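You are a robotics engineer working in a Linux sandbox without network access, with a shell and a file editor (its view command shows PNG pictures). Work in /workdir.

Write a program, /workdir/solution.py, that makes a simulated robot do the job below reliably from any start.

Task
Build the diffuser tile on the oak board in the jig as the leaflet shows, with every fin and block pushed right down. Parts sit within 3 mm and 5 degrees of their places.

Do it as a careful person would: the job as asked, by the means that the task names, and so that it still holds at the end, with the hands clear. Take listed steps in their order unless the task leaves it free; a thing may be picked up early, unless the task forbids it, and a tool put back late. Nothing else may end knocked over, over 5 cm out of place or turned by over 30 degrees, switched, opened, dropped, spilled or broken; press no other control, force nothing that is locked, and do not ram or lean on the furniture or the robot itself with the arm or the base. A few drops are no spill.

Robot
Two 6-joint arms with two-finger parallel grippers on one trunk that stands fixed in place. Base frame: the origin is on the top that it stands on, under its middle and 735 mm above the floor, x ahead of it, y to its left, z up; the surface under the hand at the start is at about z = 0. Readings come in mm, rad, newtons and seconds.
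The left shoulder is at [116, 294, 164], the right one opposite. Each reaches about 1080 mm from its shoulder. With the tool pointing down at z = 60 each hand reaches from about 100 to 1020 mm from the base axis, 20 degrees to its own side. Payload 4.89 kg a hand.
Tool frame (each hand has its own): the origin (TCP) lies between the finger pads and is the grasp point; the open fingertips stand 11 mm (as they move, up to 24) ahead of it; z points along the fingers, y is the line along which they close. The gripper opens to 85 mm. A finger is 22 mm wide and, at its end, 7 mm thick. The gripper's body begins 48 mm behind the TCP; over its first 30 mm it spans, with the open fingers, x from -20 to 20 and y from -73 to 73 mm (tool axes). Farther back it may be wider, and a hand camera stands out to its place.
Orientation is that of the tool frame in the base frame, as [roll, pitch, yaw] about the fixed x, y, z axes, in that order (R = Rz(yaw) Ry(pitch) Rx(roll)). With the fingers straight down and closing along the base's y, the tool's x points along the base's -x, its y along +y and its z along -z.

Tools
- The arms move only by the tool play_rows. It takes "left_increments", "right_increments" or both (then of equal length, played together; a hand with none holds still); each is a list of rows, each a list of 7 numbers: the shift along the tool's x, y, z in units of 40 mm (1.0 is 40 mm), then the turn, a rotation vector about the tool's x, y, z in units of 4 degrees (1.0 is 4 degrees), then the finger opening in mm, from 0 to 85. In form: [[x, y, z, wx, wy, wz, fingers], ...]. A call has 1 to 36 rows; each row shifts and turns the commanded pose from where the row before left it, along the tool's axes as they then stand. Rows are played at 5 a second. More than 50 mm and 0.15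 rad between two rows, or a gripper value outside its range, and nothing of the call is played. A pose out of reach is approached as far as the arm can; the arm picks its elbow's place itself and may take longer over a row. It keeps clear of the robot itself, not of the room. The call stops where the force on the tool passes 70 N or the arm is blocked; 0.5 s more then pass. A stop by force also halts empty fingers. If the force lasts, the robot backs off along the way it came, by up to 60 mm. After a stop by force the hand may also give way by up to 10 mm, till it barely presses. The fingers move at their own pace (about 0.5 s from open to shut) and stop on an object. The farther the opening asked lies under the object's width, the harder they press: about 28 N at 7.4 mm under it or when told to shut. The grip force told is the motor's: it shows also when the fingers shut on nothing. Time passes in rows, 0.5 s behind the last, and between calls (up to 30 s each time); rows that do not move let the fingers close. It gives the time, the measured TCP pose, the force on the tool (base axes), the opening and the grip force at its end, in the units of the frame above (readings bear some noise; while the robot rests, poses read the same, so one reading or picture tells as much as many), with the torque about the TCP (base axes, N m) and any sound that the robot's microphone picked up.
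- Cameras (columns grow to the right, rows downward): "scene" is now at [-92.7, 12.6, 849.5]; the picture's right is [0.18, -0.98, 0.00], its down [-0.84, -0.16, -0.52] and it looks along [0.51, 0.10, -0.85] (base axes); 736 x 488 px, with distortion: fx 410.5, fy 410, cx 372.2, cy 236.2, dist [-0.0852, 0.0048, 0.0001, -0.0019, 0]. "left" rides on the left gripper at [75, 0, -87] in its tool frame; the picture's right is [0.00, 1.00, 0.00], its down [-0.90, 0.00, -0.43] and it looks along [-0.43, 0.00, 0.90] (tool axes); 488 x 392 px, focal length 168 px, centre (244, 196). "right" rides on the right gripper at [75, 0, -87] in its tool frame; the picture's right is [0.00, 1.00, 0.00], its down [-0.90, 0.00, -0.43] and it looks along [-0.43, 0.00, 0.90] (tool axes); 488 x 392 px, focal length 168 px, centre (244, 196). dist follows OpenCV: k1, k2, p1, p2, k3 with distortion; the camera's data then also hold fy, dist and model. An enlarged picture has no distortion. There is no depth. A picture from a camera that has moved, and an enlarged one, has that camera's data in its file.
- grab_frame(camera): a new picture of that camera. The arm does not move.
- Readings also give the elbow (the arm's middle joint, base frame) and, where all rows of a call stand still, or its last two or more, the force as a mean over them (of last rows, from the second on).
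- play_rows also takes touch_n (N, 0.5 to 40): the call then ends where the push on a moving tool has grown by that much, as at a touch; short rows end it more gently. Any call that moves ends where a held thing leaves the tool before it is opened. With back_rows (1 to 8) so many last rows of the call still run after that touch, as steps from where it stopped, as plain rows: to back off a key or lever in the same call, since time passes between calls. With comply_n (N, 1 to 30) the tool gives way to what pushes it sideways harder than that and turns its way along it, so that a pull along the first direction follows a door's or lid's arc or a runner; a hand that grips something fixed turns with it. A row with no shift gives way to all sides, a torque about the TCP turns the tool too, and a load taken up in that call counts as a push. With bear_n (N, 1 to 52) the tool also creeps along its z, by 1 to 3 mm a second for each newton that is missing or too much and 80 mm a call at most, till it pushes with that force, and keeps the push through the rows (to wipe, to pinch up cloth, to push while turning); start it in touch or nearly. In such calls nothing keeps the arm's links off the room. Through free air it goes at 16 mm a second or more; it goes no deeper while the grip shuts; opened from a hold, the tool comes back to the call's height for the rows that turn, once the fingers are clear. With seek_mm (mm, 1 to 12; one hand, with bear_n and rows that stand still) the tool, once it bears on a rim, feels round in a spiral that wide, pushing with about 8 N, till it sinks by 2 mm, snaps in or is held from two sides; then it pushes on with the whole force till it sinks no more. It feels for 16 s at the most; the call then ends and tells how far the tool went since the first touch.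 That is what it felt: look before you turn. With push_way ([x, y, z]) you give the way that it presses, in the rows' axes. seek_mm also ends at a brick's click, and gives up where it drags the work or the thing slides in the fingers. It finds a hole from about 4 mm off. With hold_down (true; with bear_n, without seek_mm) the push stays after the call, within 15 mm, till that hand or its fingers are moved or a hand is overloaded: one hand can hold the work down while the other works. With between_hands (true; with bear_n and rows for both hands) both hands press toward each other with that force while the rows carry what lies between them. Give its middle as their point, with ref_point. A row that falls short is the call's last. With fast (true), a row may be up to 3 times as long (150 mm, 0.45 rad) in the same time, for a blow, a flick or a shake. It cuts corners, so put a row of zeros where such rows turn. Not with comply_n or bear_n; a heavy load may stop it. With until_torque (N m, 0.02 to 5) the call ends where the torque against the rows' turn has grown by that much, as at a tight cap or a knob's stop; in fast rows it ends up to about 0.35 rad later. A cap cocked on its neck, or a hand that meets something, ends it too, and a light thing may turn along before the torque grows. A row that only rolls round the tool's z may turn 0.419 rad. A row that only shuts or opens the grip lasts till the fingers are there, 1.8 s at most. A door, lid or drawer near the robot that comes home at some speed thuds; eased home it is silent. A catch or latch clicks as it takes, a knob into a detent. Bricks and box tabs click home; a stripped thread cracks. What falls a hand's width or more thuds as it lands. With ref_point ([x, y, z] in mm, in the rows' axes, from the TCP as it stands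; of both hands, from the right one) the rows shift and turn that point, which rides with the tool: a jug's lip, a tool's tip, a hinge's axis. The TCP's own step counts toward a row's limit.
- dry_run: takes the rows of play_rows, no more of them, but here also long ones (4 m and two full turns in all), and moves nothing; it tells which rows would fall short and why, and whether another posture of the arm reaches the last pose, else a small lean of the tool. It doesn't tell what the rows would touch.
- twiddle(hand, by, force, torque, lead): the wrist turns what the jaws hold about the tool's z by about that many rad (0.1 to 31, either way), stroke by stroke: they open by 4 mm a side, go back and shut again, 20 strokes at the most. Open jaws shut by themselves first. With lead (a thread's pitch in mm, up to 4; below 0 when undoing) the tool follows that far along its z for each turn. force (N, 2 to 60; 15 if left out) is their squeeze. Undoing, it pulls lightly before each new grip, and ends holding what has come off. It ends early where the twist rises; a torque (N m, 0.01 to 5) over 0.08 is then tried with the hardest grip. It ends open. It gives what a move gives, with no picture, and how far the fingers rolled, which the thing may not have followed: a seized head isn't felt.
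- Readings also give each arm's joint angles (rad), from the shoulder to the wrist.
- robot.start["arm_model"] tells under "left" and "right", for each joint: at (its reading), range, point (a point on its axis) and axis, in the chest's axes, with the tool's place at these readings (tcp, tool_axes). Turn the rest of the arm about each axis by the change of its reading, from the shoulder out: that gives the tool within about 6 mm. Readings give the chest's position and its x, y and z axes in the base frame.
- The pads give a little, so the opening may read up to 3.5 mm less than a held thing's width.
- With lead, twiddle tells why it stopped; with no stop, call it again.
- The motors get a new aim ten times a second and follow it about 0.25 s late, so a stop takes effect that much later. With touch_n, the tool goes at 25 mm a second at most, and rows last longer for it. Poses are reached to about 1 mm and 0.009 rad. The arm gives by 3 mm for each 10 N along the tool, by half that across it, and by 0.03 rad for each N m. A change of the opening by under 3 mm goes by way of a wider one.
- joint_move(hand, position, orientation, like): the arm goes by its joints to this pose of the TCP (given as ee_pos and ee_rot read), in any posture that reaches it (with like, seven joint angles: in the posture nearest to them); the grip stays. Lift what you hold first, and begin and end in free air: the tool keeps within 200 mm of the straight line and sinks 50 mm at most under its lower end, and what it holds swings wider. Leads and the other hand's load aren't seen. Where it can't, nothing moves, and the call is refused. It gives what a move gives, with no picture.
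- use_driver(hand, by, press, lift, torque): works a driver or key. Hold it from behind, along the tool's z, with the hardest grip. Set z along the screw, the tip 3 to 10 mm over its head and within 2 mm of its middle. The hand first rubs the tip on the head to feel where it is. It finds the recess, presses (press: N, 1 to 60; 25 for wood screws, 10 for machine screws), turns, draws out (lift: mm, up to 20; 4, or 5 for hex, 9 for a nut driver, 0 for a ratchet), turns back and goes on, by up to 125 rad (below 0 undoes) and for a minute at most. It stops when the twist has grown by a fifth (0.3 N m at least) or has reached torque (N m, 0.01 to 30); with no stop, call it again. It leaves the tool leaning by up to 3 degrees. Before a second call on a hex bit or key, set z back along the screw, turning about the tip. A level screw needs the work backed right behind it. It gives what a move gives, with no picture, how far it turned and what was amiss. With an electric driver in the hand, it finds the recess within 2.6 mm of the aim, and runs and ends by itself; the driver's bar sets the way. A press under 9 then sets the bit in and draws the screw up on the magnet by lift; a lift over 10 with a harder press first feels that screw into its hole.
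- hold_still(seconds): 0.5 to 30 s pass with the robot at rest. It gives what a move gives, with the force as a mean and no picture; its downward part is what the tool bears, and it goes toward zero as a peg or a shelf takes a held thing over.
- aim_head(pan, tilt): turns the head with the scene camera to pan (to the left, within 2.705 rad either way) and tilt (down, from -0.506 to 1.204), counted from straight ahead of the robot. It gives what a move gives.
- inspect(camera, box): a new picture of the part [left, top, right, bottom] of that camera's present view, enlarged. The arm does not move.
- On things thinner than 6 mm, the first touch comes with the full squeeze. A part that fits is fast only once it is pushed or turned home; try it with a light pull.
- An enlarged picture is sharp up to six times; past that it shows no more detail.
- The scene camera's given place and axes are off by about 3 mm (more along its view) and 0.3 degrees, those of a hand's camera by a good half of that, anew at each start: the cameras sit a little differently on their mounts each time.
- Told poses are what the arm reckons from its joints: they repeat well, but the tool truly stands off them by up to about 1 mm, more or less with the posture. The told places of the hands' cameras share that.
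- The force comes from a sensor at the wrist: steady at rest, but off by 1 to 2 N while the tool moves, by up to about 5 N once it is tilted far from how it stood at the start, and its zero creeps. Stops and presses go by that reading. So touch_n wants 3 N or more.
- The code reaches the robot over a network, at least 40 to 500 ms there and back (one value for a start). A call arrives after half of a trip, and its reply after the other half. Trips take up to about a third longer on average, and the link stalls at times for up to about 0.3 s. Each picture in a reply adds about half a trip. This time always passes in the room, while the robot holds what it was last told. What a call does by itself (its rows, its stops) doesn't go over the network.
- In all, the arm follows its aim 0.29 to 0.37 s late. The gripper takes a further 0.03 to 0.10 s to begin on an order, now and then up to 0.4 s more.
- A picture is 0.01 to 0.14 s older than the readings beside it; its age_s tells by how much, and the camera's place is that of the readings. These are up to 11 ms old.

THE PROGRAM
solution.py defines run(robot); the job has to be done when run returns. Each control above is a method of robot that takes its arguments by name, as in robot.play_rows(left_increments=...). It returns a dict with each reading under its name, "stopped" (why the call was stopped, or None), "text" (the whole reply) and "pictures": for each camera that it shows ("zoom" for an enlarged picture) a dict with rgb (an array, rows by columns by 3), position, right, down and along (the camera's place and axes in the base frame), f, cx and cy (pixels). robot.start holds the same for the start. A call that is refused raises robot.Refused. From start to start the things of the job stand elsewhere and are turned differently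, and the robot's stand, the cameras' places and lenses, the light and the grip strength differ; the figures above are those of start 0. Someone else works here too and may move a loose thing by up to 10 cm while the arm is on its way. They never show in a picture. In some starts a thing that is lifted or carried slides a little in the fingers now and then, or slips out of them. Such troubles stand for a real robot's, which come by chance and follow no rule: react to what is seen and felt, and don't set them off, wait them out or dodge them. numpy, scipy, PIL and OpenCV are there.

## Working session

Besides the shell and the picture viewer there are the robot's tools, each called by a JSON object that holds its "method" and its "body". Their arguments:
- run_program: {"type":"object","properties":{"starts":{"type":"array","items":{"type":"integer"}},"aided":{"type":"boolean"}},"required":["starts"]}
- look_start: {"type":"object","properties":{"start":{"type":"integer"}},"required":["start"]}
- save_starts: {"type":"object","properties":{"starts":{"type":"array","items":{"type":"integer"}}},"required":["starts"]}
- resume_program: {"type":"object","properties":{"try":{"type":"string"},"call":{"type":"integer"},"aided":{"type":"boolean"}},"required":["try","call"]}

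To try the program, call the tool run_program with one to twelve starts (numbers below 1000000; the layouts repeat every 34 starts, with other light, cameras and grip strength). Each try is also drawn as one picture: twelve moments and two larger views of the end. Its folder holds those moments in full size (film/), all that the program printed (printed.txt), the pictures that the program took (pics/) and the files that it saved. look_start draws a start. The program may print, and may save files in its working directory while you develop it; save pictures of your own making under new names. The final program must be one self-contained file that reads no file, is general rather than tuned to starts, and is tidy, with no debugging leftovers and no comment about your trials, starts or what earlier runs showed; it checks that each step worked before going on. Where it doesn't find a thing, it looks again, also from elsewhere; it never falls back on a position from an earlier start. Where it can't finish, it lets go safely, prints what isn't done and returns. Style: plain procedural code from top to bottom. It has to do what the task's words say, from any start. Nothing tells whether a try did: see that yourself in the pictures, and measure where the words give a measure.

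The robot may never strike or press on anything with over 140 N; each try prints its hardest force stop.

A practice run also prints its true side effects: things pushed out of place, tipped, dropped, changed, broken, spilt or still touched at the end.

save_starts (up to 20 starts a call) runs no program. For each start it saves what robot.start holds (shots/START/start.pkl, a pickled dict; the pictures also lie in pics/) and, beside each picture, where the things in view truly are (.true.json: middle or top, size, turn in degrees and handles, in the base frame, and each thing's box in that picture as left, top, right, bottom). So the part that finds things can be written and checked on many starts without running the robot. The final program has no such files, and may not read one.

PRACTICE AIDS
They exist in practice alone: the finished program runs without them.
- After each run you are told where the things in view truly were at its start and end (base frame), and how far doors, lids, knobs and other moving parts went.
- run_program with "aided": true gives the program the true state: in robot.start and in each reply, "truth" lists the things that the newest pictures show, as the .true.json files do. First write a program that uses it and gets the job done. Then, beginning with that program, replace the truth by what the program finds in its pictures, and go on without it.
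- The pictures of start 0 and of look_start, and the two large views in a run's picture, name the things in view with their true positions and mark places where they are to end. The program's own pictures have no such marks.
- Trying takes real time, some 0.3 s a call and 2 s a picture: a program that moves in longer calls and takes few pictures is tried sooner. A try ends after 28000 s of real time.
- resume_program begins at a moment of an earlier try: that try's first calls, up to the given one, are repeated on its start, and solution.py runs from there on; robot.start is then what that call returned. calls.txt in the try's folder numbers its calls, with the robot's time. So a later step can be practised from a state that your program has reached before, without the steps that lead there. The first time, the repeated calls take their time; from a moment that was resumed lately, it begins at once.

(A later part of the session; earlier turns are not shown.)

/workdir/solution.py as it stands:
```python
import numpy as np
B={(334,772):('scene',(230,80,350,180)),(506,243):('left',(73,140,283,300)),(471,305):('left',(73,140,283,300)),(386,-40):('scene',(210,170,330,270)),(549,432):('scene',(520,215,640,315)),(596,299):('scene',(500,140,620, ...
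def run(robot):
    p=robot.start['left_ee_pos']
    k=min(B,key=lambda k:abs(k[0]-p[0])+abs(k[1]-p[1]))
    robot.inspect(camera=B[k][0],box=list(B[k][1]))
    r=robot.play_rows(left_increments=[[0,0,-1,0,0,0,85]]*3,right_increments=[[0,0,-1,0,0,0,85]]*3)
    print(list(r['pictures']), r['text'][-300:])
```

View /workdir/w/a.png

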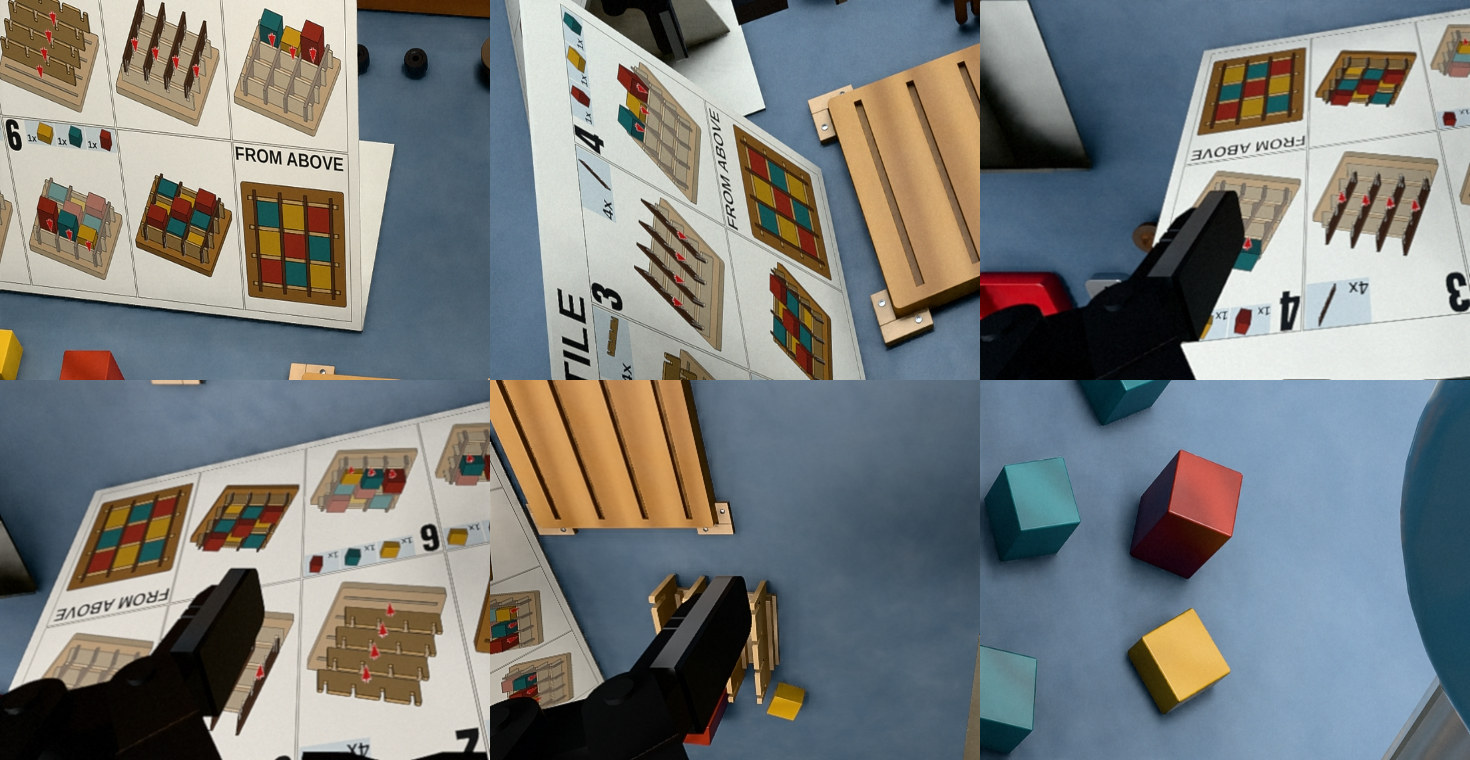

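```bash
mkdir -p /workdir/src; cd /workdir; cat > w/kin.py <<'E'
import numpy as np, cv2, pickle
from scipy.spatial.transform import Rotation as Rot
SIDE={'left':1,'right':-1}
def pose(p=(0,0,0),R=np.eye(3)):
    T=np.eye(4); T[:3,:3]=R; T[:3,3]=p; return T
def rv(v): return Rot.from_rotvec(v).as_matrix()
DOWN=np.diag([-1.,1,-1])
def down(p,yaw,tilt=0): return pose(p,rv([0,0,yaw])@DOWN@rv([0,tilt,0]))
def tool(r,h): return pose(r[h+'_ee_pos'],Rot.from_euler('xyz',r[h+'_ee_rot']).as_matrix())
def fk(h,q):
    s=SIDE[h]; psi=-s*q[0]; H=rv([0,0,psi]); hd,l,z=H.T
    B=np.array([60,420*s,164.]); n=-s*l
    e=B+7*n+425*(np.sin(q[1])*hd+np.cos(q[1])*z)
    w1=e+392*(np.sin(q[1]+q[2])*hd+np.cos(q[1]+q[2])*z)
    a=q[1]+q[2]-q[3]
    A=H@rv([0,a,0])
    W=w1+127*n+100*A[:,0]
    R=A@rv([s*(q[4]-np.pi/2),0,0])@rv([0,0,s*q[5]])@DOWN
    return pose(W+242*R[:,2],R)
def line(A,B,step=45,turn=0.14):
    w=Rot.from_matrix(A[:3,:3].T@B[:3,:3]).as_rotvec()
    n=max(1,int(np.ceil(max(np.linalg.norm(B[:3,3]-A[:3,3])/step,np.linalg.norm(w)/turn))))
    return [pose(A[:3,3]+(B[:3,3]-A[:3,3])*t,A[:3,:3]@rv(w*t)) for t in np.arange(1,n+1)/n]
def rows(A,Ts,g):
    out=[]
    for B in Ts:
        D=np.linalg.inv(A)@B
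        out.append([*map(float,D[:3,3]/40),*map(float,np.degrees(Rot.from_matrix(D[:3,:3]).as_rotvec())/4),float(g)]); A=B
    return out
class Bot:
    def __init__(s,robot): s.robot=robot; s.r=robot.start; s.g={'left':85,'right':85}; s.pics=[]
    def T(s,h): return tool(s.r,h)
    def go(s,h,*Ts,g=None,step=45,still=0,**kw):
        if g is not None: s.g[h]=g
        A=s.T(h); P=[]
        for T in Ts: P+=line(P[-1] if P else A,T,step)
        P+=[P[-1] if P else A]*still
        rs=rows(A,P,s.g[h])
        for i in range(0,len(rs),36):
            s.r=s.robot.play_rows(**{h+'_increments':rs[i:i+36]},**kw)
            if s.r['stopped']: print('STOP',s.r['stopped']); break
        D=np.linalg.inv(P[-1])@s.T(h)
        print('t',s.r['time'],'err',D[:3,3].round(2),np.degrees(Rot.from_matrix(D[:3,:3]).as_rotvec()).round(2),'F',s.r[h+'_ft_force'],s.r[h+'_ft_torque'],'w',s.r[h+'_width'],s.r[h+'_finger_force'],'p',s.r[h+'_ee_pos'])
    def pic(s,h,box=None,tag=''):
        r=s.robot.grab_frame(camera=h) if box is None else s.robot.inspect(camera=h,box=list(box))
        p=r['pictures'][h if box is None else 'zoom']
        p=dict(p,T=s.T(h) if h!='scene' else None,hand=h,tag=tag,r={k:v for k,v in s.r.items() if k not in('pictures','text','truth')},truth=r.get('truth'))
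        s.pics.append(p); return p
    def save(s): pickle.dump(s.pics,open('pics.pkl','wb'))
def proj(p,X):
    d=np.asarray(X,float)-p['position']
    z=d@p['along']
    return np.stack([p['cx']+p['f']*(d@p['right'])/z,p['cy']+p['f']*(d@p['down'])/z],-1)
def back(p,uv,z):
    uv=np.asarray(uv,float)
    d=p['along']+((uv[...,:1]-p['cx'])*p['right']+(uv[...,1:]-p['cy'])*p['down'])/p['f']
    return p['position']+d*((z-p['position'][2])/d[...,2:])
E
cd w; python3 - <<'E'
from kin import *
for s in range(0,34,5):
    d=pickle.load(open(f'../shots/{s}/start.pkl','rb'))
    for h in SIDE:
        q=np.delete(d[h+'_joint angles'],2)
        D=np.linalg.inv(fk(h,q))@tool(d,h)
        print(s,h,D[:3,3].round(1),np.degrees(Rot.from_matrix(D[:3,:3]).as_rotvec()).round(2))
d=pickle.load(open(f'../shots/9/start.pkl','rb'))
p=d['pictures']['scene']
print(back(p,[[372,240],[376,340],[376,390],[376,345]],10))
E
cd ..; cat w/kin.py > solution.py; cat >> solution.py <<'E'
def run(robot):
    b=Bot(robot); h='right'
    print(robot.start['truth'][:2] if isinstance(robot.start['truth'],list) else robot.start['truth'])
    b.go(h,down([560,-200,420],0),down([330,0,420],0),down([330,30,200],0))
    b.go(h,down([330,30,200],0))
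    b.go(h,down([330,30,200],0))
    b.pic(h)
    for yaw in (0,90,-90,170):
        R=rv([0,0,np.radians(yaw)])
        c=np.array([325,25,0])
        b.go(h,down(c+R@[75,0,170],np.radians(yaw)))
        b.go(h,down(c+R@[75,0,170],np.radians(yaw)))
        p=b.pic(h)
        uv=proj(p,c+np.array([[x,y,18] for x in(-115,115) for y in (-115,115)]))
        b.pic(h,[*np.maximum(uv.min(0),0).astype(int).tolist(),*uv.max(0).astype(int).tolist()],'board')
        if yaw==-90: b.go(h,down(c+[0,0,170],0),down(c+[0,0,170],1.5))
    b.go(h,down(c+[0,0,170],1.5))
    for x,y,z,yaw in ((325,95,90,90),(325,-45,90,-90),(300,-120,130,-90),(300,-170,130,0)):
        b.go(h,down([x,y,170],np.radians(yaw)/2),down([x,y,z],np.radians(yaw)))
        b.go(h,down([x,y,z],np.radians(yaw)))
        p=b.pic(h)
        b.pic(h,[120,30,370,230]); b.pic(h,[200,60,290,132])
    for g in (85,60,40,20,6,0):
        b.go(h,g=g,still=4); b.pic(h,[120,130,370,330])
    print(b.r['text'])
    b.save()
E
```

```text
0 left [-0.6 -0.5 -0.4] [-0.   -0.11  0.08]
0 right [ 0.6  0.6 -0.6] [-0.1   0.   -0.02]
5 left [ 0.2 -0.2  0.5] [ 0.1   0.11 -0.02]
5 right [-0.2 -0.2 -0.9] [-0.01 -0.2   0.03]
10 left [ 0.1 -0.3  0.6] [ 0.04  0.01 -0.03]
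10 right [-0.6  0.3 -0.2] [-0.01 -0.08  0.02]
15 left [-0.4 -0.2 -0. ] [ 0.06 -0.11 -0.02]
15 right [-0.5 -0.6  0.7] [ 0.   -0.04  0.09]
20 left [-0.1  0.   0. ] [0.05 0.06 0.03]
20 right [ 0.2 -0.   0.6] [-0.02  0.06  0.15]
25 left [0.8 0.2 0.5] [0.01 0.05 0.02]
25 right [-0.   0.2  0.5] [-0.03  0.08 -0.09]
30 left [ 0.2 -0.5  0.3] [0.04 0.03 0.03]
30 right [-0.3 -0.1 -0.7] [-0.1  -0.05  0.08]
[[326.63864251  28.04950082  10.        ]
 [105.08818272   7.50152503  10.        ]
 [ 11.34609535   2.58068034  10.        ]
 [ 95.25469893   6.98533163  10.        ]]
```

{"method": "run_program", "body": {"starts": [9], "aided": true}}

```text
start 9: the program ran to its end; ended at 65 s after 54 calls; force stops 0; side effects: none; picture: runs/006_start9/film.png
truly, at the start (base frame, mm): birch fin middle [258.0, 224.0, 29.0], turned -82.0 degrees; walnut fin middle [310.0, -121.0, 26.0], turned -10.0 degrees; birch fin middle [294.0, 229.0, 29.0], turned -82.0 degrees; walnut fin middle [304.0, -157.0, 26.0], turned -10.0 degrees; birch fin middle [330.0, 233.0, 29.0], turned -82.0 degrees; walnut fin middle [298.0, -192.0, 26.0], turned -10.0 degrees; birch fin middle [365.0, 238.0, 29.0], turned -82.0 degrees; walnut fin middle [291.0, -227.0, 26.0], turned -10.0 degrees; medium teal block middle [303.0, -298.0, 23.0], turned -138.0 degrees; short yellow block middle [108.0, 269.0, 13.0], turned -110.0 degrees; tall red block middle [300.0, -419.0, 32.0], turned -103.0 degrees; short yellow block middle [348.0, 430.0, 13.0], turned -127.0 degrees; tall red block middle [376.0, -291.0, 32.0], turned 81.0 degrees; medium teal block middle [425.0, -371.0, 23.0], turned -81.0 degrees; tall red block middle [177.0, 268.0, 32.0], turned -89.0 degrees; medium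 teal block middle [109.0, -223.0, 23.0], turned -98.0 degrees
truly, at the end (base frame, mm): birch fin middle [258.0, 224.0, 29.0], turned -82.0 degrees; walnut fin middle [310.0, -121.0, 26.0], turned -10.0 degrees; birch fin middle [294.0, 229.0, 29.0], turned -82.0 degrees; walnut fin middle [304.0, -157.0, 26.0], turned -10.0 degrees; birch fin middle [330.0, 233.0, 29.0], turned -82.0 degrees; walnut fin middle [298.0, -192.0, 26.0], turned -10.0 degrees; birch fin middle [365.0, 238.0, 29.0], turned -82.0 degrees; walnut fin middle [291.0, -227.0, 26.0], turned -10.0 degrees; medium teal block middle [303.0, -298.0, 23.0], turned -138.0 degrees; short yellow block middle [108.0, 269.0, 13.0], turned -110.0 degrees; tall red block middle [300.0, -419.0, 32.0], turned -103.0 degrees; short yellow block middle [348.0, 430.0, 13.0], turned -127.0 degrees; tall red block middle [376.0, -291.0, 32.0], turned 81.0 degrees; medium teal block middle [425.0, -371.0, 23.0], turned -81.0 degrees; tall red block middle [177.0, 268.0, 32.0], turned -89.0 degrees; medium teal block middle [109.0, -223.0, 23.0], turned -98.0 degrees
24.5, 168.8]
t 34.9 err [ 0.4  0.3 -0.3] [0.21 0.4  0.18] F [0.2, 0.2, 0.4] [-0.02, 0.02, 0.0] w 85.2 0.0 p [324.7, 94.6, 90.3]
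t 35.9 err [ 0.4  0.3 -0.3] [ 0.21 -0.11 -0.22] F [0.5, -0.1, 0.6] [0.03, 0.06, 0.01] w 85.2 0.0 p [324.7, 94.6, 90.3]
t 41.8 err [0.8 0.4 0.1] [ 0.38 -0.11  0.28] F [0.0, -0.1, 0.4] [0.02, -0.01, -0.02] w 85.2 0.2 p [325.4, -44.2, 89.9]
t 42.8 err [-0.3  0.   0.4] [-0.21 -0.06 -0.3 ] F [-0.4, 0.0, 0.5] [0.02, -0.05, 0.0] w 85.2 0.0 p [325.0, -45.3, 89.6]
t 46.5 err [ 0.   0.  -0.2] [0.21 0.29 0.1 ] F [0.2, 0.1, 0.9] [-0.01, 0.03, 0.0] w 85.2 0.0 p [300.0, -120.0, 130.2]
t 47.5 err [ 0.1  0.1 -0.4] [-0.38 -0.17 -0.01] F [-0.2, 0.0, 0.3] [0.0, -0.01, -0.01] w 85.2 0.1 p [300.1, -119.9, 130.4]
t 51.4 err [0.6 0.4 0.7] [-0.03  0.29 -0.09] F [0.1, 0.1, 0.6] [-0.02, 0.0, -0.01] w 85.2 0.0 p [299.4, -169.6, 129.3]
t 52.4 err [-0.6 -0.7 -0.3] [-0.03  0.23 -0.02] F [-0.1, 0.0, 0.0] [-0.01, 0.0, -0.01] w 85.2 0.0 p [300.6, -170.7, 130.3]
t 54.5 err [0.1 0.1 0. ] [-0. -0. -0.] F [0.0, 0.0, 0.3] [0.0, 0.01, -0.01] w 85.2 0.2 p [300.5, -170.6, 130.3]
t 56.5 err [0.1 0.  0. ] [ 0.01 -0.52  0.05] F [-0.1, 0.1, 0.2] [-0.02, -0.02, 0.01] w 60.0 0.1 p [300.4, -170.6, 130.3]
t 58.5 err [0. 0. 0.] [-0. -0. -0.] F [0.0, 0.1, 0.1] [-0.01, 0.0, -0.01] w 40.0 0.1 p [300.4, -170.6, 130.3]
t 60.5 err [0. 0. 0.] [-0. -0. -0.] F [-0.3, -0.2, 0.0] [0.04, -0.04, -0.02] w 20.0 0.0 p [300.4, -170.6, 130.3]
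t 62.4 err [ 0.  -0.   0.1] [-0. -0. -0.] F [0.0, 0.3, 0.2] [-0.04, 0.0, -0.01] w 6.4 0.2 p [300.4, -170.6, 130.2]
t 64.4 err [0. 0. 0.] [-0. -0. -0.] F [-0.1, 0.0, 0.2] [0.01, -0.01, -0.01] w 0.0 24.4 p [300.4, -170.6, 130.2]
time: 64.4
left_ee_pos: [591.8, 290.4, 322.0]
left_ee_rot: [3.141, 0.0, -3.141]
left_ft_force: [0.4, 0.0, 0.5]
left_mean force: [0.5, 0.18, 0.46]
left_ft_torque: [0.01, 0.08, 0.01]
left_width: 85.2
left_finger_force: 0.1
left_joint angles: [-0.009, 0.093, 0.0, 1.538, 1.63, 1.571, -0.009]
left_elbow: [99.0, 412.9, 587.1]
right_ee_pos: [300.4, -170.6, 130.2]
right_ee_rot: [-3.142, 0.005, -3.142]
right_ft_force: [-0.1, 0.0, 0.2]
right_mean force: [-0.09, 0.03, 0.25]
right_ft_torque: [0.01, -0.01, -0.01]
right_width: 0.0
right_finger_force: 24.4
right_joint angles: [0.407, -0.283, 0.0, 2.391, 2.112, 1.573, 0.407]
right_elbow: [-52.0, -461.2, 571.9]
right joints allow a turn about the tool's z of: [2.618, -3.316]
chest position: [0.0, -0.2, 164.0]
chest axes: [[1.0, 0.0, 0.0], [0.0, 1.0, 0.0], [0.0, 0.0, 1.0]]
head pan, tilt: [0.056, 1.093]
```

```bash
cd /workdir; head -c 2800 runs/006_start9/printed.txt; ls runs/006_start9; cat > w/sheet.py <<'E'
import sys,cv2,numpy as np,pickle
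def sheet(ims,out,cols=3,w=490):
    res=[]
    for k,im in ims:
        h=int(w*0.8); s=min(w/im.shape[1],h/im.shape[0])
        im=cv2.resize(im,None,fx=s,fy=s,interpolation=cv2.INTER_AREA if s<1 else cv2.INTER_CUBIC)
        c=np.zeros((h,w,3),np.uint8); c[:im.shape[0],:im.shape[1]]=im[:h,:w]
        cv2.putText(c,str(k),(5,20),0,0.6,(255,0,255),2); res.append(c)
    while len(res)%cols: res.append(np.zeros_like(res[0]))
    cv2.imwrite(out,np.vstack([np.hstack(res[i:i+cols]) for i in range(0,len(res),cols)]))
if __name__=='__main__':
    P=pickle.load(open(sys.argv[1]+'/pics.pkl','rb'))
    idx=eval(sys.argv[2]); cols=int(sys.argv[3]); w=int(sys.argv[4])
    sheet([(f"{i} {P[i].get('tag','')}",P[i]['rgb'][:,:,::-1]) for i in idx if i<len(P)],'/workdir/w/a.png',cols,w)
E
python3 w/sheet.py runs/006_start9 "[1,2,4,9,10,11,15,16,17,21,24,26]" 3 490
```

```text
[{'name': 'birch fin', 'centre': [258.0, 224.0, 29.0], 'size': [167.0, 6.0, 46.0], 'yaw': -82.0, 'tilt': 0, 'foot_top_z': [6.0, 52.0]}, {'name': 'walnut fin', 'centre': [310.0, -121.0, 26.0], 'size': [167.0, 6.0, 40.0], 'yaw': -10.0, 'tilt': 0, 'foot_top_z': [6.0, 46.0]}]
t 3.5 err [ 1.1  0.7 -0.3] [0.09 0.11 0.09] F [0.2, 0.1, 0.2] [0.0, 0.03, 0.01] w 85.2 0.0 p [328.9, 30.7, 200.3]
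t 4.5 err [-0.2 -0.5 -0.2] [0.03 0.   0.09] F [-0.1, 0.0, 0.2] [0.01, -0.02, -0.01] w 85.2 0.1 p [330.2, 29.5, 200.2]
t 5.4 err [-0.2  0.6  0.9] [0.03 0.   0.09] F [0.1, 0.3, 0.3] [-0.05, 0.0, 0.0] w 85.2 0.0 p [330.2, 30.6, 199.1]
t 6.8 err [-0.4  0.1 -0.4] [ 0.03  0.23 -0.38] F [-0.3, -0.2, 0.1] [0.02, -0.06, -0.01] w 85.2 0.1 p [400.4, 25.1, 170.4]
t 7.7 err [ 0.5  0.1 -0.4] [-0.09 -0.52  0.09] F [0.0, -0.3, 0.4] [0.06, 0.01, -0.01] w 85.2 0.0 p [399.5, 25.1, 170.4]
t 11.2 err [ 0.3 -0.5 -0.4] [-0.02 -0.23  0.01] F [0.1, -0.5, -0.5] [0.07, 0.02, -0.01] w 85.2 0.0 p [325.5, 99.7, 170.4]
t 12.1 err [ 0.5 -0.3 -0.4] [-0.09 -0.23  0.13] F [0.0, -0.1, 0.0] [0.03, 0.0, 0.0] w 85.2 0.1 p [325.3, 99.5, 170.4]
t 17.9 err [ 0.4  0.3 -0.2] [-0.02 -0.17 -0.13] F [-0.1, 0.4, -0.1] [-0.04, 0.0, -0.01] w 85.2 0.1 p [325.3, -49.6, 170.2]
t 18.8 err [ 0.2  0.3 -0.4] [ 0.09 -0.17 -0.13] F [0.1, 0.6, 0.3] [-0.09, 0.01, 0.0] w 85.2 0.1 p [325.3, -49.8, 170.4]
t 24.5 err [ 0.42  0.27 -0.1 ] [ 0.02 -0.29  0.14] F [0.5, -0.3, 0.0] [0.06, 0.06, -0.01] w 85.2 0.0 p [324.7, 24.6, 170.1]
t 27.5 err [-0.65 -0.57  0.4 ] [-0.09  0.17 -0.2 ] F [0.8, -0.2, -0.1] [0.04, 0.11, -0.01] w 85.2 0.0 p [250.6, 38.7, 169.6]
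t 28.5 err [-0.24  0.57 -0.7 ] [-0.09  0.23 -0.03] F [0.4, 0.5, 0.0] [-0.06, 0.06, -0.02] w 85.2 0.0 p [250.8, 37.5, 170.7]
t 31.8 err [ 0.41 -1.23  1.2 ] [-0.61 -0.17  0.14] F [-0.1, -0.1, -0.1] [0.02, -0.01, -0.01] w 85.2 0.0 p [326.2, 24.5, 168.8]
t 34.9 err [ 0.4  0.3 -0.3] [0.21 0.4  0.18] F [0.2, 0.2, 0.4] [-0.02, 0.02, 0.0] w 85.2 0.0 p [324.7, 94.6, 90.3]
t 35.9 err [ 0.4  0.3 -0.3] [ 0.21 -0.11 -0.22] F [0.5, -0.1, 0.6] [0.03, 0.06, 0.01] w 85.2 0.0 p [324.7, 94.6, 90.3]
t 41.8 err [0.8 0.4 0.1] [ 0.38 -0.11  0.28] F [0.0, -0.1, 0.4] [0.02, -0.01, -0.02] w 85.2 0.2 p [325.4, -44.2, 89.9]
t 42.8 err [-0.3  0.   0.4] [-0.21 -0.06 -0.3 ] F [-0.4, 0.0, 0.5] [0.02, -0.05, 0.0] w 85.2 0.0 p [325.0, -45.3, 89.6]
t 46.5 err [ 0.   0.  -0.2] [0.21 0.29 0.1 ] F [0.2, 0.1, 0.9] [-0.01, 0.03, 0.0] w 85.2 0.0 p [300.0, -120.0, 130.2]
t 47.5 err [ 0.1  0.1 -0.4] [-0.38 -0.17 -0.01] F [-0.2, 0.0, 0.3] [0.0, -0.01, -0.01] w 85.2 0.1 p [300.1, -119.9, 130.4]
t 51.4 err [0.6 0.4 0.7] [-0.03  0.29 -0.09] F [0.1, 0.1, 0.6] [-0.02, 0.0, -0.01] w 85.2 0.0 p [299.4, -169.6, 129.3]
t 52.4 err [-0.6 -0.7 -0.3] [-0.03  0.23 -0.02] F [-0.1, 0.0, 0.0] [-0.01, 0.0, -0.01] w 85.2 0.0 p [300.6, -170.7, 130.3]
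calls.txt
film
film.png
pics
pics.pkl
printed.txt
solution.py
```

View /workdir/w/a.png

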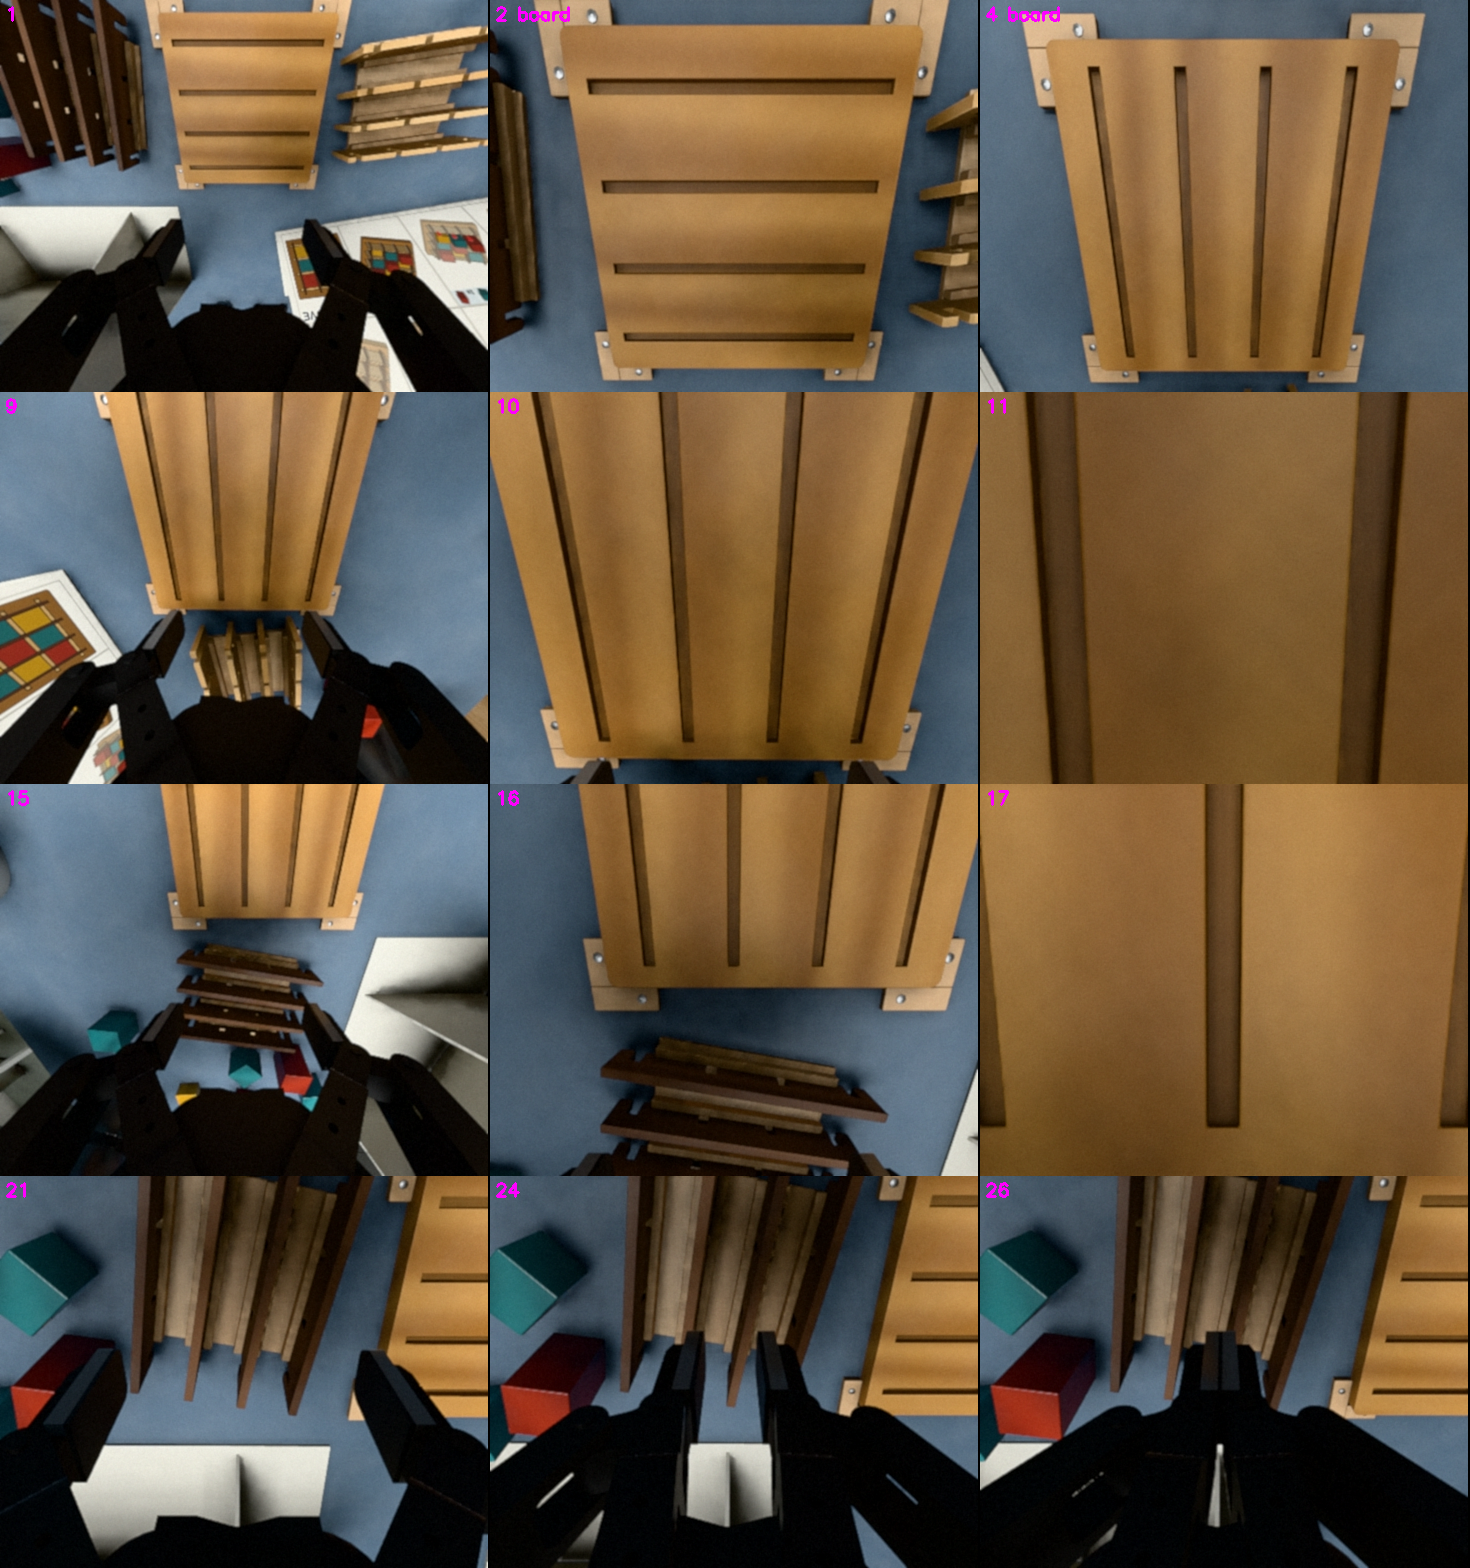

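```bash
cd /workdir/w; cat > efit.py <<'E'
from kin import *
from scipy.optimize import least_squares
def cam_of(p): return pose(p['position'],np.column_stack([p['right'],p['down'],p['along']]))
def pj(p,C,X):
    d=(X-C[:3,3])@C[:3,:3]
    return np.stack([p['cx']+p['f']*d[...,0]/d[...,2],p['cy']+p['f']*d[...,1]/d[...,2]],-1)
def delta(v): return pose(v[:3],rv(np.asarray(v[3:6])/200))
def measure(p,uv,uv2,R,pol=1,img=None):
    # returns offset along normal (left of direction), strength
    g=img if img is not None else cv2.GaussianBlur(p['rgb'].astype(np.float32).mean(2),(0,0),1.0)
    t=uv2-uv; t/=np.linalg.norm(t,axis=1,keepdims=True); n=np.stack([-t[:,1],t[:,0]],1)
    s=np.arange(-R-1,R+1.01,0.5)
    prof=0
    for a in (-2,0,2):
        q=(uv[:,None]+n[:,None]*s[None,:,None]+a*t[:,None]).astype(np.float32)
        prof=prof+cv2.remap(g,q[...,0],q[...,1],cv2.INTER_LINEAR,borderMode=cv2.BORDER_REPLICATE)/3
    d=(prof[:,2:]-prof[:,:-2]); d=np.abs(d) if pol==0 else d*pol
    k=np.clip(d.argmax(1),1,d.shape[1]-2); i=np.arange(len(k))
    a,b,c=d[i,k-1],d[i,k],d[i,k+1]
    off=s[1:-1][k]+0.25*(a-c)/np.minimum(a-2*b+c,-1e-6).clip(None,-1e-6)
    H,W=g.shape
    ok=(uv[:,0]>R+3)&(uv[:,0]<W-R-3)&(uv[:,1]>R+3)&(uv[:,1]<H-R-3)&(b>2)&(b>=a)&(b>=c)
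    return uv+n*off[:,None],n,ok
E
cat > board1.py <<'E'
from efit import *
np.set_printoptions(precision=3,suppress=True,linewidth=160)
P=pickle.load(open('../runs/006_start9/pics.pkl','rb'))
for i in (0,1,2,4,6,8,10): print((np.linalg.inv(P[i]['T'])@cam_of(P[i]))[:3].ravel(),P[i]['f'],P[i]['rgb'].shape)
V=[P[i] for i in (2,4,6,8,10,13,16)]
def model(x):
    cx,cy,z,yaw,pitch,w,L,bx,by=x[:9]
    A=[];B=[]
    def rect(x0,x1,y0,y1,nl,ns,m=0.12):
        c=np.array([[x0,y0],[x1,y0],[x1,y1],[x0,y1],[x0,y0]])
        for k in range(4):
            n=nl if k%2==0 else ns
            for t in (np.linspace(0.05,0.95,n) if k%2==0 else np.linspace(0.35,0.65,n)):
                A.append(c[k]+(c[k+1]-c[k])*t); B.append(c[k]+(c[k+1]-c[k])*(t+0.01))
    for k in range(4):
        y=(k-1.5)*pitch; rect(-L/2,L/2,y-w/2,y+w/2,20,4)
    R=rv([0,0,yaw/100])
    f=lambda A:np.c_[np.array(A),np.zeros(len(A))]@R.T+[cx,cy,z]
    return f(A),f(B)
x=np.array([326,26,16,157,48,7,169,95,95,0,0,0,0,0,0],float)
for R in (14,10,6,4,3,3):
    A,B=model(x); M=[]
    for p in V:
        C=cam_of(p)@delta(x[9:]); M.append(measure(p,pj(p,C,A),pj(p,C,B),R,1))
    def res(x,full=False):
        A,_=model(x); o=[]
        for j,(p,(q,n,ok)) in enumerate(zip(V,M)):
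            o.append((((pj(p,cam_of(p)@delta(x[9:]),A)-q)*n).sum(1))[ok])
        return o if full else np.concatenate(o+[x[9:]*0.3,(x[7:9]-95)])
    s=least_squares(res,x,loss='soft_l1',f_scale=R/6); x=s.x
    print(R,x,[round(float(np.median(np.abs(o))),2) for o in res(x,True)])
from sheet import sheet
ims=[]
for p in V[:4]:
    im=p['rgb'][:,:,::-1].copy()
    for u in pj(p,cam_of(p)@delta(x[9:]),model(x)[0]): cv2.circle(im,tuple(np.round(u).astype(int)),1,(0,255,0),-1)
    ims.append(('',im))
sheet(ims,'a.png',2,600)
E
python3 board1.py
```

```text
[ -0.001  -0.903  -0.43   74.298   1.     -0.001  -0.     -1.37   -0.     -0.43    0.903 -86.399] 167.7 (392, 488, 3)
[ -0.     -0.903  -0.43   74.423   1.      0.     -0.002  -0.982   0.001  -0.43    0.903 -86.475] 167.7 (392, 488, 3)
[ -0.001  -0.903  -0.43   74.423   1.      0.     -0.002  -0.982   0.001  -0.43    0.903 -86.475] 337.1 (392, 488, 3)
[ -0.     -0.903  -0.429  76.252   1.     -0.001   0.     -0.931  -0.     -0.429   0.903 -86.707] 333.7 (392, 488, 3)
[ -0.002  -0.902  -0.432  74.14    1.     -0.002  -0.      0.426  -0.     -0.432   0.902 -86.424] 337.1 (392, 488, 3)
[ -0.001  -0.902  -0.431  76.389   1.     -0.002   0.001   0.681  -0.002  -0.431   0.902 -86.494] 317.6 (392, 488, 3)
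[ -0.     -0.903  -0.43   76.329   1.     -0.     -0.     -0.52    0.     -0.43    0.903 -86.352] 327.4 (392, 488, 3)
14 [326.275  28.371  21.481 156.968  47.072   6.381 167.43   95.     95.      0.298   3.594  -3.021  -0.214   0.213  -0.21 ] [0.52, 0.44, 0.38, 0.43, 0.55, 0.61, 0.79]
10 [326.21   28.416  21.077 156.971  47.044   6.612 167.648  95.     95.      0.343   3.741  -2.836   0.004   0.155  -0.173] [0.34, 0.24, 0.31, 0.32, 0.32, 0.36, 0.6]
6 [326.124  28.436  19.019 156.64   47.006   6.895 168.024  95.     95.      0.49    3.388  -1.205   0.346  -0.211   0.303] [0.25, 0.17, 0.18, 0.2, 0.2, 0.21, 0.11]
4 [326.122  28.425  19.479 156.63   46.981   6.894 167.954  95.     95.      0.472   3.473  -1.575   0.279  -0.197   0.317] [0.26, 0.13, 0.16, 0.19, 0.17, 0.2, 0.14]
3 [326.12   28.432  19.783 156.631  46.986   6.891 167.962  95.     95.      0.471   3.615  -1.863   0.284  -0.194   0.311] [0.27, 0.15, 0.16, 0.2, 0.18, 0.2, 0.13]
3 [326.119  28.429  19.841 156.633  46.987   6.89  167.959  95.     95.      0.476   3.629  -1.925   0.271  -0.197   0.309] [0.27, 0.13, 0.17, 0.2, 0.19, 0.19, 0.14]
```

```bash
cd /workdir/w; cat > t1.py <<'E'
from efit import *
np.set_printoptions(precision=2,suppress=True,linewidth=160)
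P=pickle.load(open('../runs/006_start9/pics.pkl','rb'))
A=[];b=[]
for p in P:
    A.append(np.c_[p['T'][:3,:3],np.eye(3)]); b.append(p['position']-p['T'][:3,3])
A=np.vstack(A); b=np.concatenate(b); A=np.vstack([A,[0,0,0,0,0,1]]); b=np.r_[b,0]
x=np.linalg.lstsq(A,b,rcond=None)[0]; print(x,(A@x-b).std())
E
python3 t1.py; cd ..; cat w/kin.py > solution.py; cat >> solution.py <<'E'
def run(robot):
    b=Bot(robot); h='left'
    C=b.T(h); log=[]
    def mv(T,still=0,step=45):
        nonlocal C
        rs=rows(C,line(C,T,step)+[T]*still,85)
        for i in range(0,len(rs),36): b.r=robot.play_rows(left_increments=rs[i:i+36])
        C=T
        log.append((T,b.T(h),b.r[h+'_joint angles'],b.r['time']))
    mv(down([560,200,330],0)); mv(down([560,130,120],0)); mv(C); mv(C,5)
    for ax in range(6):
        for d in (1,1,1,1,1,-1,-1,-1,-1,-1,-1,-1,-1,1,1,1):
            v=np.zeros(6); v[ax]=d*(0.4 if ax<3 else np.radians(0.2))
            mv(C@pose(v[:3],rv(v[3:])))
    T0=C
    rng=np.random.default_rng(0)
    for k in range(8):
        mv(T0@pose(rng.normal(0,10,3),rv(rng.normal(0,0.05,3))))
        mv(T0@pose([0,0,-30]),step=45); mv(T0,step=10)
    pickle.dump(log,open('log.pkl','wb'))
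E
```

```text
[ 75.14  -0.07 -86.43   0.7   -1.12   0.  ] 0.1974793138979341
```

{"method": "run_program", "body": {"starts": [0], "aided": true}}

```text
start 0: the program ran to its end; ended at 153 s after 124 calls; force stops 0; side effects: none; picture: runs/007_start0/film.png
truly, at the start (base frame, mm): birch fin middle [771.0, 176.0, 29.0], turned 154.0 degrees; walnut fin middle [388.0, 212.0, 26.0], turned -83.0 degrees; birch fin middle [755.0, 144.0, 29.0], turned 154.0 degrees; walnut fin middle [352.0, 208.0, 26.0], turned -83.0 degrees; birch fin middle [739.0, 111.0, 29.0], turned 154.0 degrees; walnut fin middle [317.0, 204.0, 26.0], turned -83.0 degrees; birch fin middle [723.0, 79.0, 29.0], turned 154.0 degrees; walnut fin middle [281.0, 199.0, 26.0], turned -83.0 degrees; medium teal block middle [221.0, 59.0, 23.0], turned -174.0 degrees; short yellow block middle [839.0, 258.0, 13.0], turned 172.0 degrees; tall red block middle [93.0, 92.0, 32.0], turned 149.0 degrees; short yellow block middle [940.0, 16.0, 13.0], turned 172.0 degrees; tall red block middle [301.0, 37.0, 32.0], turned 171.0 degrees; medium teal block middle [140.0, -23.0, 23.0], turned -171.0 degrees; tall red block middle [908.0, 93.0, 32.0], turned -148.0 degrees; medium teal block middle [202.0, 150.0, 23.0], turned 144.0 degrees
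truly, at the end (base frame, mm): birch fin middle [771.0, 176.0, 29.0], turned 154.0 degrees; walnut fin middle [388.0, 212.0, 26.0], turned -83.0 degrees; birch fin middle [755.0, 144.0, 29.0], turned 154.0 degrees; walnut fin middle [352.0, 208.0, 26.0], turned -83.0 degrees; birch fin middle [739.0, 111.0, 29.0], turned 154.0 degrees; walnut fin middle [317.0, 204.0, 26.0], turned -83.0 degrees; birch fin middle [723.0, 79.0, 29.0], turned 154.0 degrees; walnut fin middle [281.0, 199.0, 26.0], turned -83.0 degrees; medium teal block middle [221.0, 59.0, 23.0], turned -174.0 degrees; short yellow block middle [839.0, 258.0, 13.0], turned 172.0 degrees; tall red block middle [93.0, 92.0, 32.0], turned 149.0 degrees; short yellow block middle [940.0, 16.0, 13.0], turned 172.0 degrees; tall red block middle [301.0, 37.0, 32.0], turned 171.0 degrees; medium teal block middle [140.0, -23.0, 23.0], turned -171.0 degrees; tall red block middle [908.0, 93.0, 32.0], turned -148.0 degrees; medium teal block middle [202.0, 150.0, 23.0], turned 144.0 degrees
```

```bash
cd /workdir/w; cat > t2.py <<'E'
from kin import *
np.set_printoptions(precision=2,suppress=True,linewidth=200)
L=pickle.load(open('../runs/007_start0/log.pkl','rb'))
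T0=L[3][0]
def v(A,B):
    D=np.linalg.inv(A)@B; return np.r_[D[:3,3],np.degrees(Rot.from_matrix(D[:3,:3]).as_rotvec())]
for l in L[:4]: print(v(l[0],l[1]))
for ax in range(6):
    S=L[4+16*ax:20+16*ax]
    print('cmd',ax,np.array([v(T0,l[0])[ax] for l in S])); print('got  ',np.array([v(T0,l[1])[ax] for l in S])); print('  rms',np.array([v(l[0],l[1]) for l in S]).std(0))
for l in L[102::3]: print(v(l[0],l[1]))
E
python3 t2.py
```

```text
[ 0.7  -0.6   0.1  -0.21 -0.    0.02]
[ 0.3  -0.6  -0.4  -0.09  0.11  0.02]
[ 0.1  -0.4  -0.2  -0.03 -0.    0.03]
[ 0.1  -0.4  -0.2  -0.03 -0.    0.03]
cmd 0 [ 0.4  0.8  1.2  1.6  2.   1.6  1.2  0.8  0.4  0.  -0.4 -0.8 -1.2 -0.8 -0.4  0. ]
got   [ 1.1  1.1  1.1  2.1  2.1  2.1  2.1  1.1  1.2  0.1  0.1  0.1 -1.  -1.   0.2  0.2]
  rms [0.33 0.18 0.13 0.   0.   0.  ]
cmd 1 [ 0.4  0.8  1.2  1.6  2.   1.6  1.2  0.8  0.4  0.  -0.4 -0.8 -1.2 -0.8 -0.4  0. ]
got   [-0.5  0.5  0.5  1.4  1.4  1.4  1.4  0.3  0.4 -0.5 -0.5 -0.5 -1.4 -1.4 -0.5 -0.5]
  rms [0.2  0.32 0.4  0.   0.   0.  ]
cmd 2 [ 0.4  0.8  1.2  1.6  2.   1.6  1.2  0.8  0.4  0.  -0.4 -0.8 -1.2 -0.8 -0.4  0. ]
got   [ 0.3  0.3  0.3  1.4  1.3  1.3  1.3  0.2  0.2 -0.5 -0.4 -0.4 -1.5 -1.4 -0.5 -0.6]
  rms [0.08 0.1  0.33 0.   0.   0.  ]
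cmd 3 [ 0.2  0.4  0.6  0.8  1.   0.8  0.6  0.4  0.2  0.  -0.2 -0.4 -0.6 -0.4 -0.2  0. ]
got   [-0.03  0.49  0.49  0.49  1.01  1.01  0.49  0.49  0.49  0.03  0.03 -0.49 -0.49 -0.49 -0.49 -0.03]
  rms [0.02 0.12 0.05 0.17 0.1  0.03]
cmd 4 [ 0.2  0.4  0.6  0.8  1.   0.8  0.6  0.4  0.2  0.  -0.2 -0.4 -0.6 -0.4 -0.2  0. ]
got   [ 0.    0.52  0.52  0.52  0.97  0.97  0.52  0.52  0.52  0.    0.   -0.52 -0.52 -0.52 -0.52  0.  ]
  rms [0.11 0.04 0.06 0.1  0.17 0.03]
cmd 5 [ 0.2  0.4  0.6  0.8  1.   0.8  0.6  0.4  0.2 -0.  -0.2 -0.4 -0.6 -0.4 -0.2  0. ]
got   [ 0.03  0.49  0.49  0.49  1.01  1.01  0.49  0.49  0.49  0.03  0.03 -0.49 -0.49 -0.49 -0.49  0.03]
  rms [0.06 0.29 0.12 0.02 0.   0.17]
[ 0.8  -0.2  -0.1   0.09  0.11  0.03]
[ 0.4  -0.6  -0.4   0.09  0.11 -0.03]
[ 0.4  -0.6  -0.6  -0.03 -0.06 -0.09]
[ 0.6  -0.3  -0.5   0.09 -0.11 -0.02]
[ 0.   -0.1  -0.5  -0.02  0.11  0.09]
[ 0.4  -0.5  -0.6   0.09  0.11  0.02]
[ 0.   -0.4  -0.3   0.09  0.11 -0.03]
[ 0.6  -0.5  -0.4  -0.21 -0.    0.09]
```

```bash
cd /workdir/w; cat > t2.py <<'E'
from kin import *
np.set_printoptions(precision=2,suppress=True,linewidth=200)
L=pickle.load(open('../runs/007_start0/log.pkl','rb'))
def v(T): return np.r_[T[:3,3],np.degrees(Rot.from_matrix(T[:3,:3]@DOWN).as_rotvec())]
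for l in L[:8]+L[19:24]+L[52:56]+L[100:]: print(v(l[0]),v(l[1])-v(l[0]))
E
python3 t2.py
```

```text
[560. 200. 330.   0.   0.   0.] [-0.7  -0.6  -0.1   0.21 -0.   -0.02]
[560. 130. 120.   0.   0.   0.] [-0.3  -0.6   0.4   0.09  0.11 -0.02]
[560. 130. 120.   0.   0.   0.] [-0.1  -0.4   0.2   0.03 -0.   -0.03]
[560. 130. 120.   0.   0.   0.] [-0.1  -0.4   0.2   0.03 -0.   -0.03]
[559.6 130.  120.    0.    0.    0. ] [-0.7  -0.5   0.1   0.03 -0.   -0.03]
[559.2 130.  120.    0.    0.    0. ] [-0.3  -0.5   0.    0.03 -0.   -0.03]
[558.8 130.  120.    0.    0.    0. ] [ 0.1  -0.5   0.1   0.03 -0.   -0.03]
[558.4 130.  120.    0.    0.    0. ] [-0.5  -0.8   0.1   0.03 -0.   -0.03]
[560. 130. 120.   0.   0.   0.] [-0.2  -0.5  -0.2   0.03 -0.   -0.03]
[560.  130.4 120.    0.    0.    0. ] [-0.2  -0.9  -0.2   0.03 -0.   -0.03]
[560.  130.8 120.    0.    0.    0. ] [-0.4  -0.3  -0.1   0.03 -0.   -0.03]
[560.  131.2 120.    0.    0.    0. ] [-0.4  -0.7  -0.2   0.03 -0.   -0.03]
[560.  131.6 120.    0.    0.    0. ] [-0.6  -0.2  -0.1   0.03 -0.   -0.03]
[560.  130.  120.   -0.2   0.    0. ] [-0.2  -0.6   0.6   0.23 -0.   -0.03]
[560.  130.  120.   -0.4   0.    0. ] [-0.2  -0.5   0.6  -0.09 -0.11  0.02]
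[560.  130.  120.   -0.6   0.    0. ] [-0.2  -0.5   0.6   0.11 -0.11  0.02]
[560.  130.  120.   -0.8   0.    0. ] [-0.2  -0.5   0.6   0.31 -0.11  0.02]
[558.74 128.68 113.6   -0.3   -1.53  -1.04] [-0.44 -0.48  0.3  -0.03  0.05  0.02]
[560. 130. 150.  -0.   0.  -0.] [-1.1  -0.1   0.3  -0.09  0.   -0.03]
[560. 130. 120.  -0.   0.  -0.] [-0.8  -0.2   0.1  -0.09  0.11 -0.03]
[546.96 139.47 127.04   3.63  -1.79  -0.12] [-0.56  0.03  0.46 -0.1  -0.11  0.09]
[560. 130. 150.  -0.   0.  -0.] [-0.7  -0.6   0.3   0.03  0.    0.03]
[560. 130. 120.  -0.   0.  -0.] [-0.4  -0.6   0.4  -0.09  0.11  0.03]
[583.25 127.81 132.46   2.1   -1.56   0.91] [-0.45 -0.11  0.54 -0.16 -0.14  0.25]
[560. 130. 150.  -0.   0.  -0.] [-0.8  -0.1   0.2   0.03 -0.17  0.09]
[560. 130. 120.  -0.   0.  -0.] [-0.4  -0.6   0.6   0.03 -0.06  0.09]
[555.88 140.43 121.29  -3.91  -1.91  -1.01] [-0.78 -0.53  0.01  0.09  0.16  0.05]
[560. 130. 150.  -0.   0.  -0.] [-0.7  -0.1   0.6  -0.09 -0.17  0.02]
[560. 130. 120.  -0.   0.  -0.] [-0.6  -0.3   0.5  -0.09 -0.11  0.02]
[550.97 130.94 127.43   2.64  -1.31  -0.63] [ 0.13  0.16  0.27 -0.04  0.03 -0.06]
[560. 130. 150.  -0.   0.  -0.] [-0.5   0.    0.8   0.09 -0.   -0.09]
[560. 130. 120.  -0.   0.  -0.] [ 0.   -0.1   0.5   0.02  0.11 -0.09]
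[570.1  127.91 121.59  -1.55   0.61  -1.02] [-0.4  -0.31  0.21 -0.03 -0.26 -0.04]
[560. 130. 150.  -0.   0.  -0.] [-0.7  -0.4   0.2   0.03  0.11 -0.02]
[560. 130. 120.  -0.   0.  -0.] [-0.4  -0.5   0.6  -0.09  0.11 -0.02]
[566.54 128.7  112.16  -4.28  -3.61  -4.34] [-0.54 -0.5   1.04  0.05  0.27 -0.  ]
[560. 130. 150.  -0.   0.  -0.] [-0.4  -0.2   0.3  -0.09 -0.    0.03]
[560. 130. 120.  -0.   0.  -0.] [ 0.   -0.4   0.3  -0.09  0.11  0.03]
[546.54 137.81 117.36   0.9    4.18  -5.62] [ 0.26 -0.11  1.14  0.02  0.08  0.17]
[560. 130. 150.  -0.   0.  -0.] [-0.7  -0.3   0.6   0.09  0.11 -0.09]
[560. 130. 120.  -0.   0.  -0.] [-0.6  -0.5   0.4   0.21 -0.   -0.09]
```

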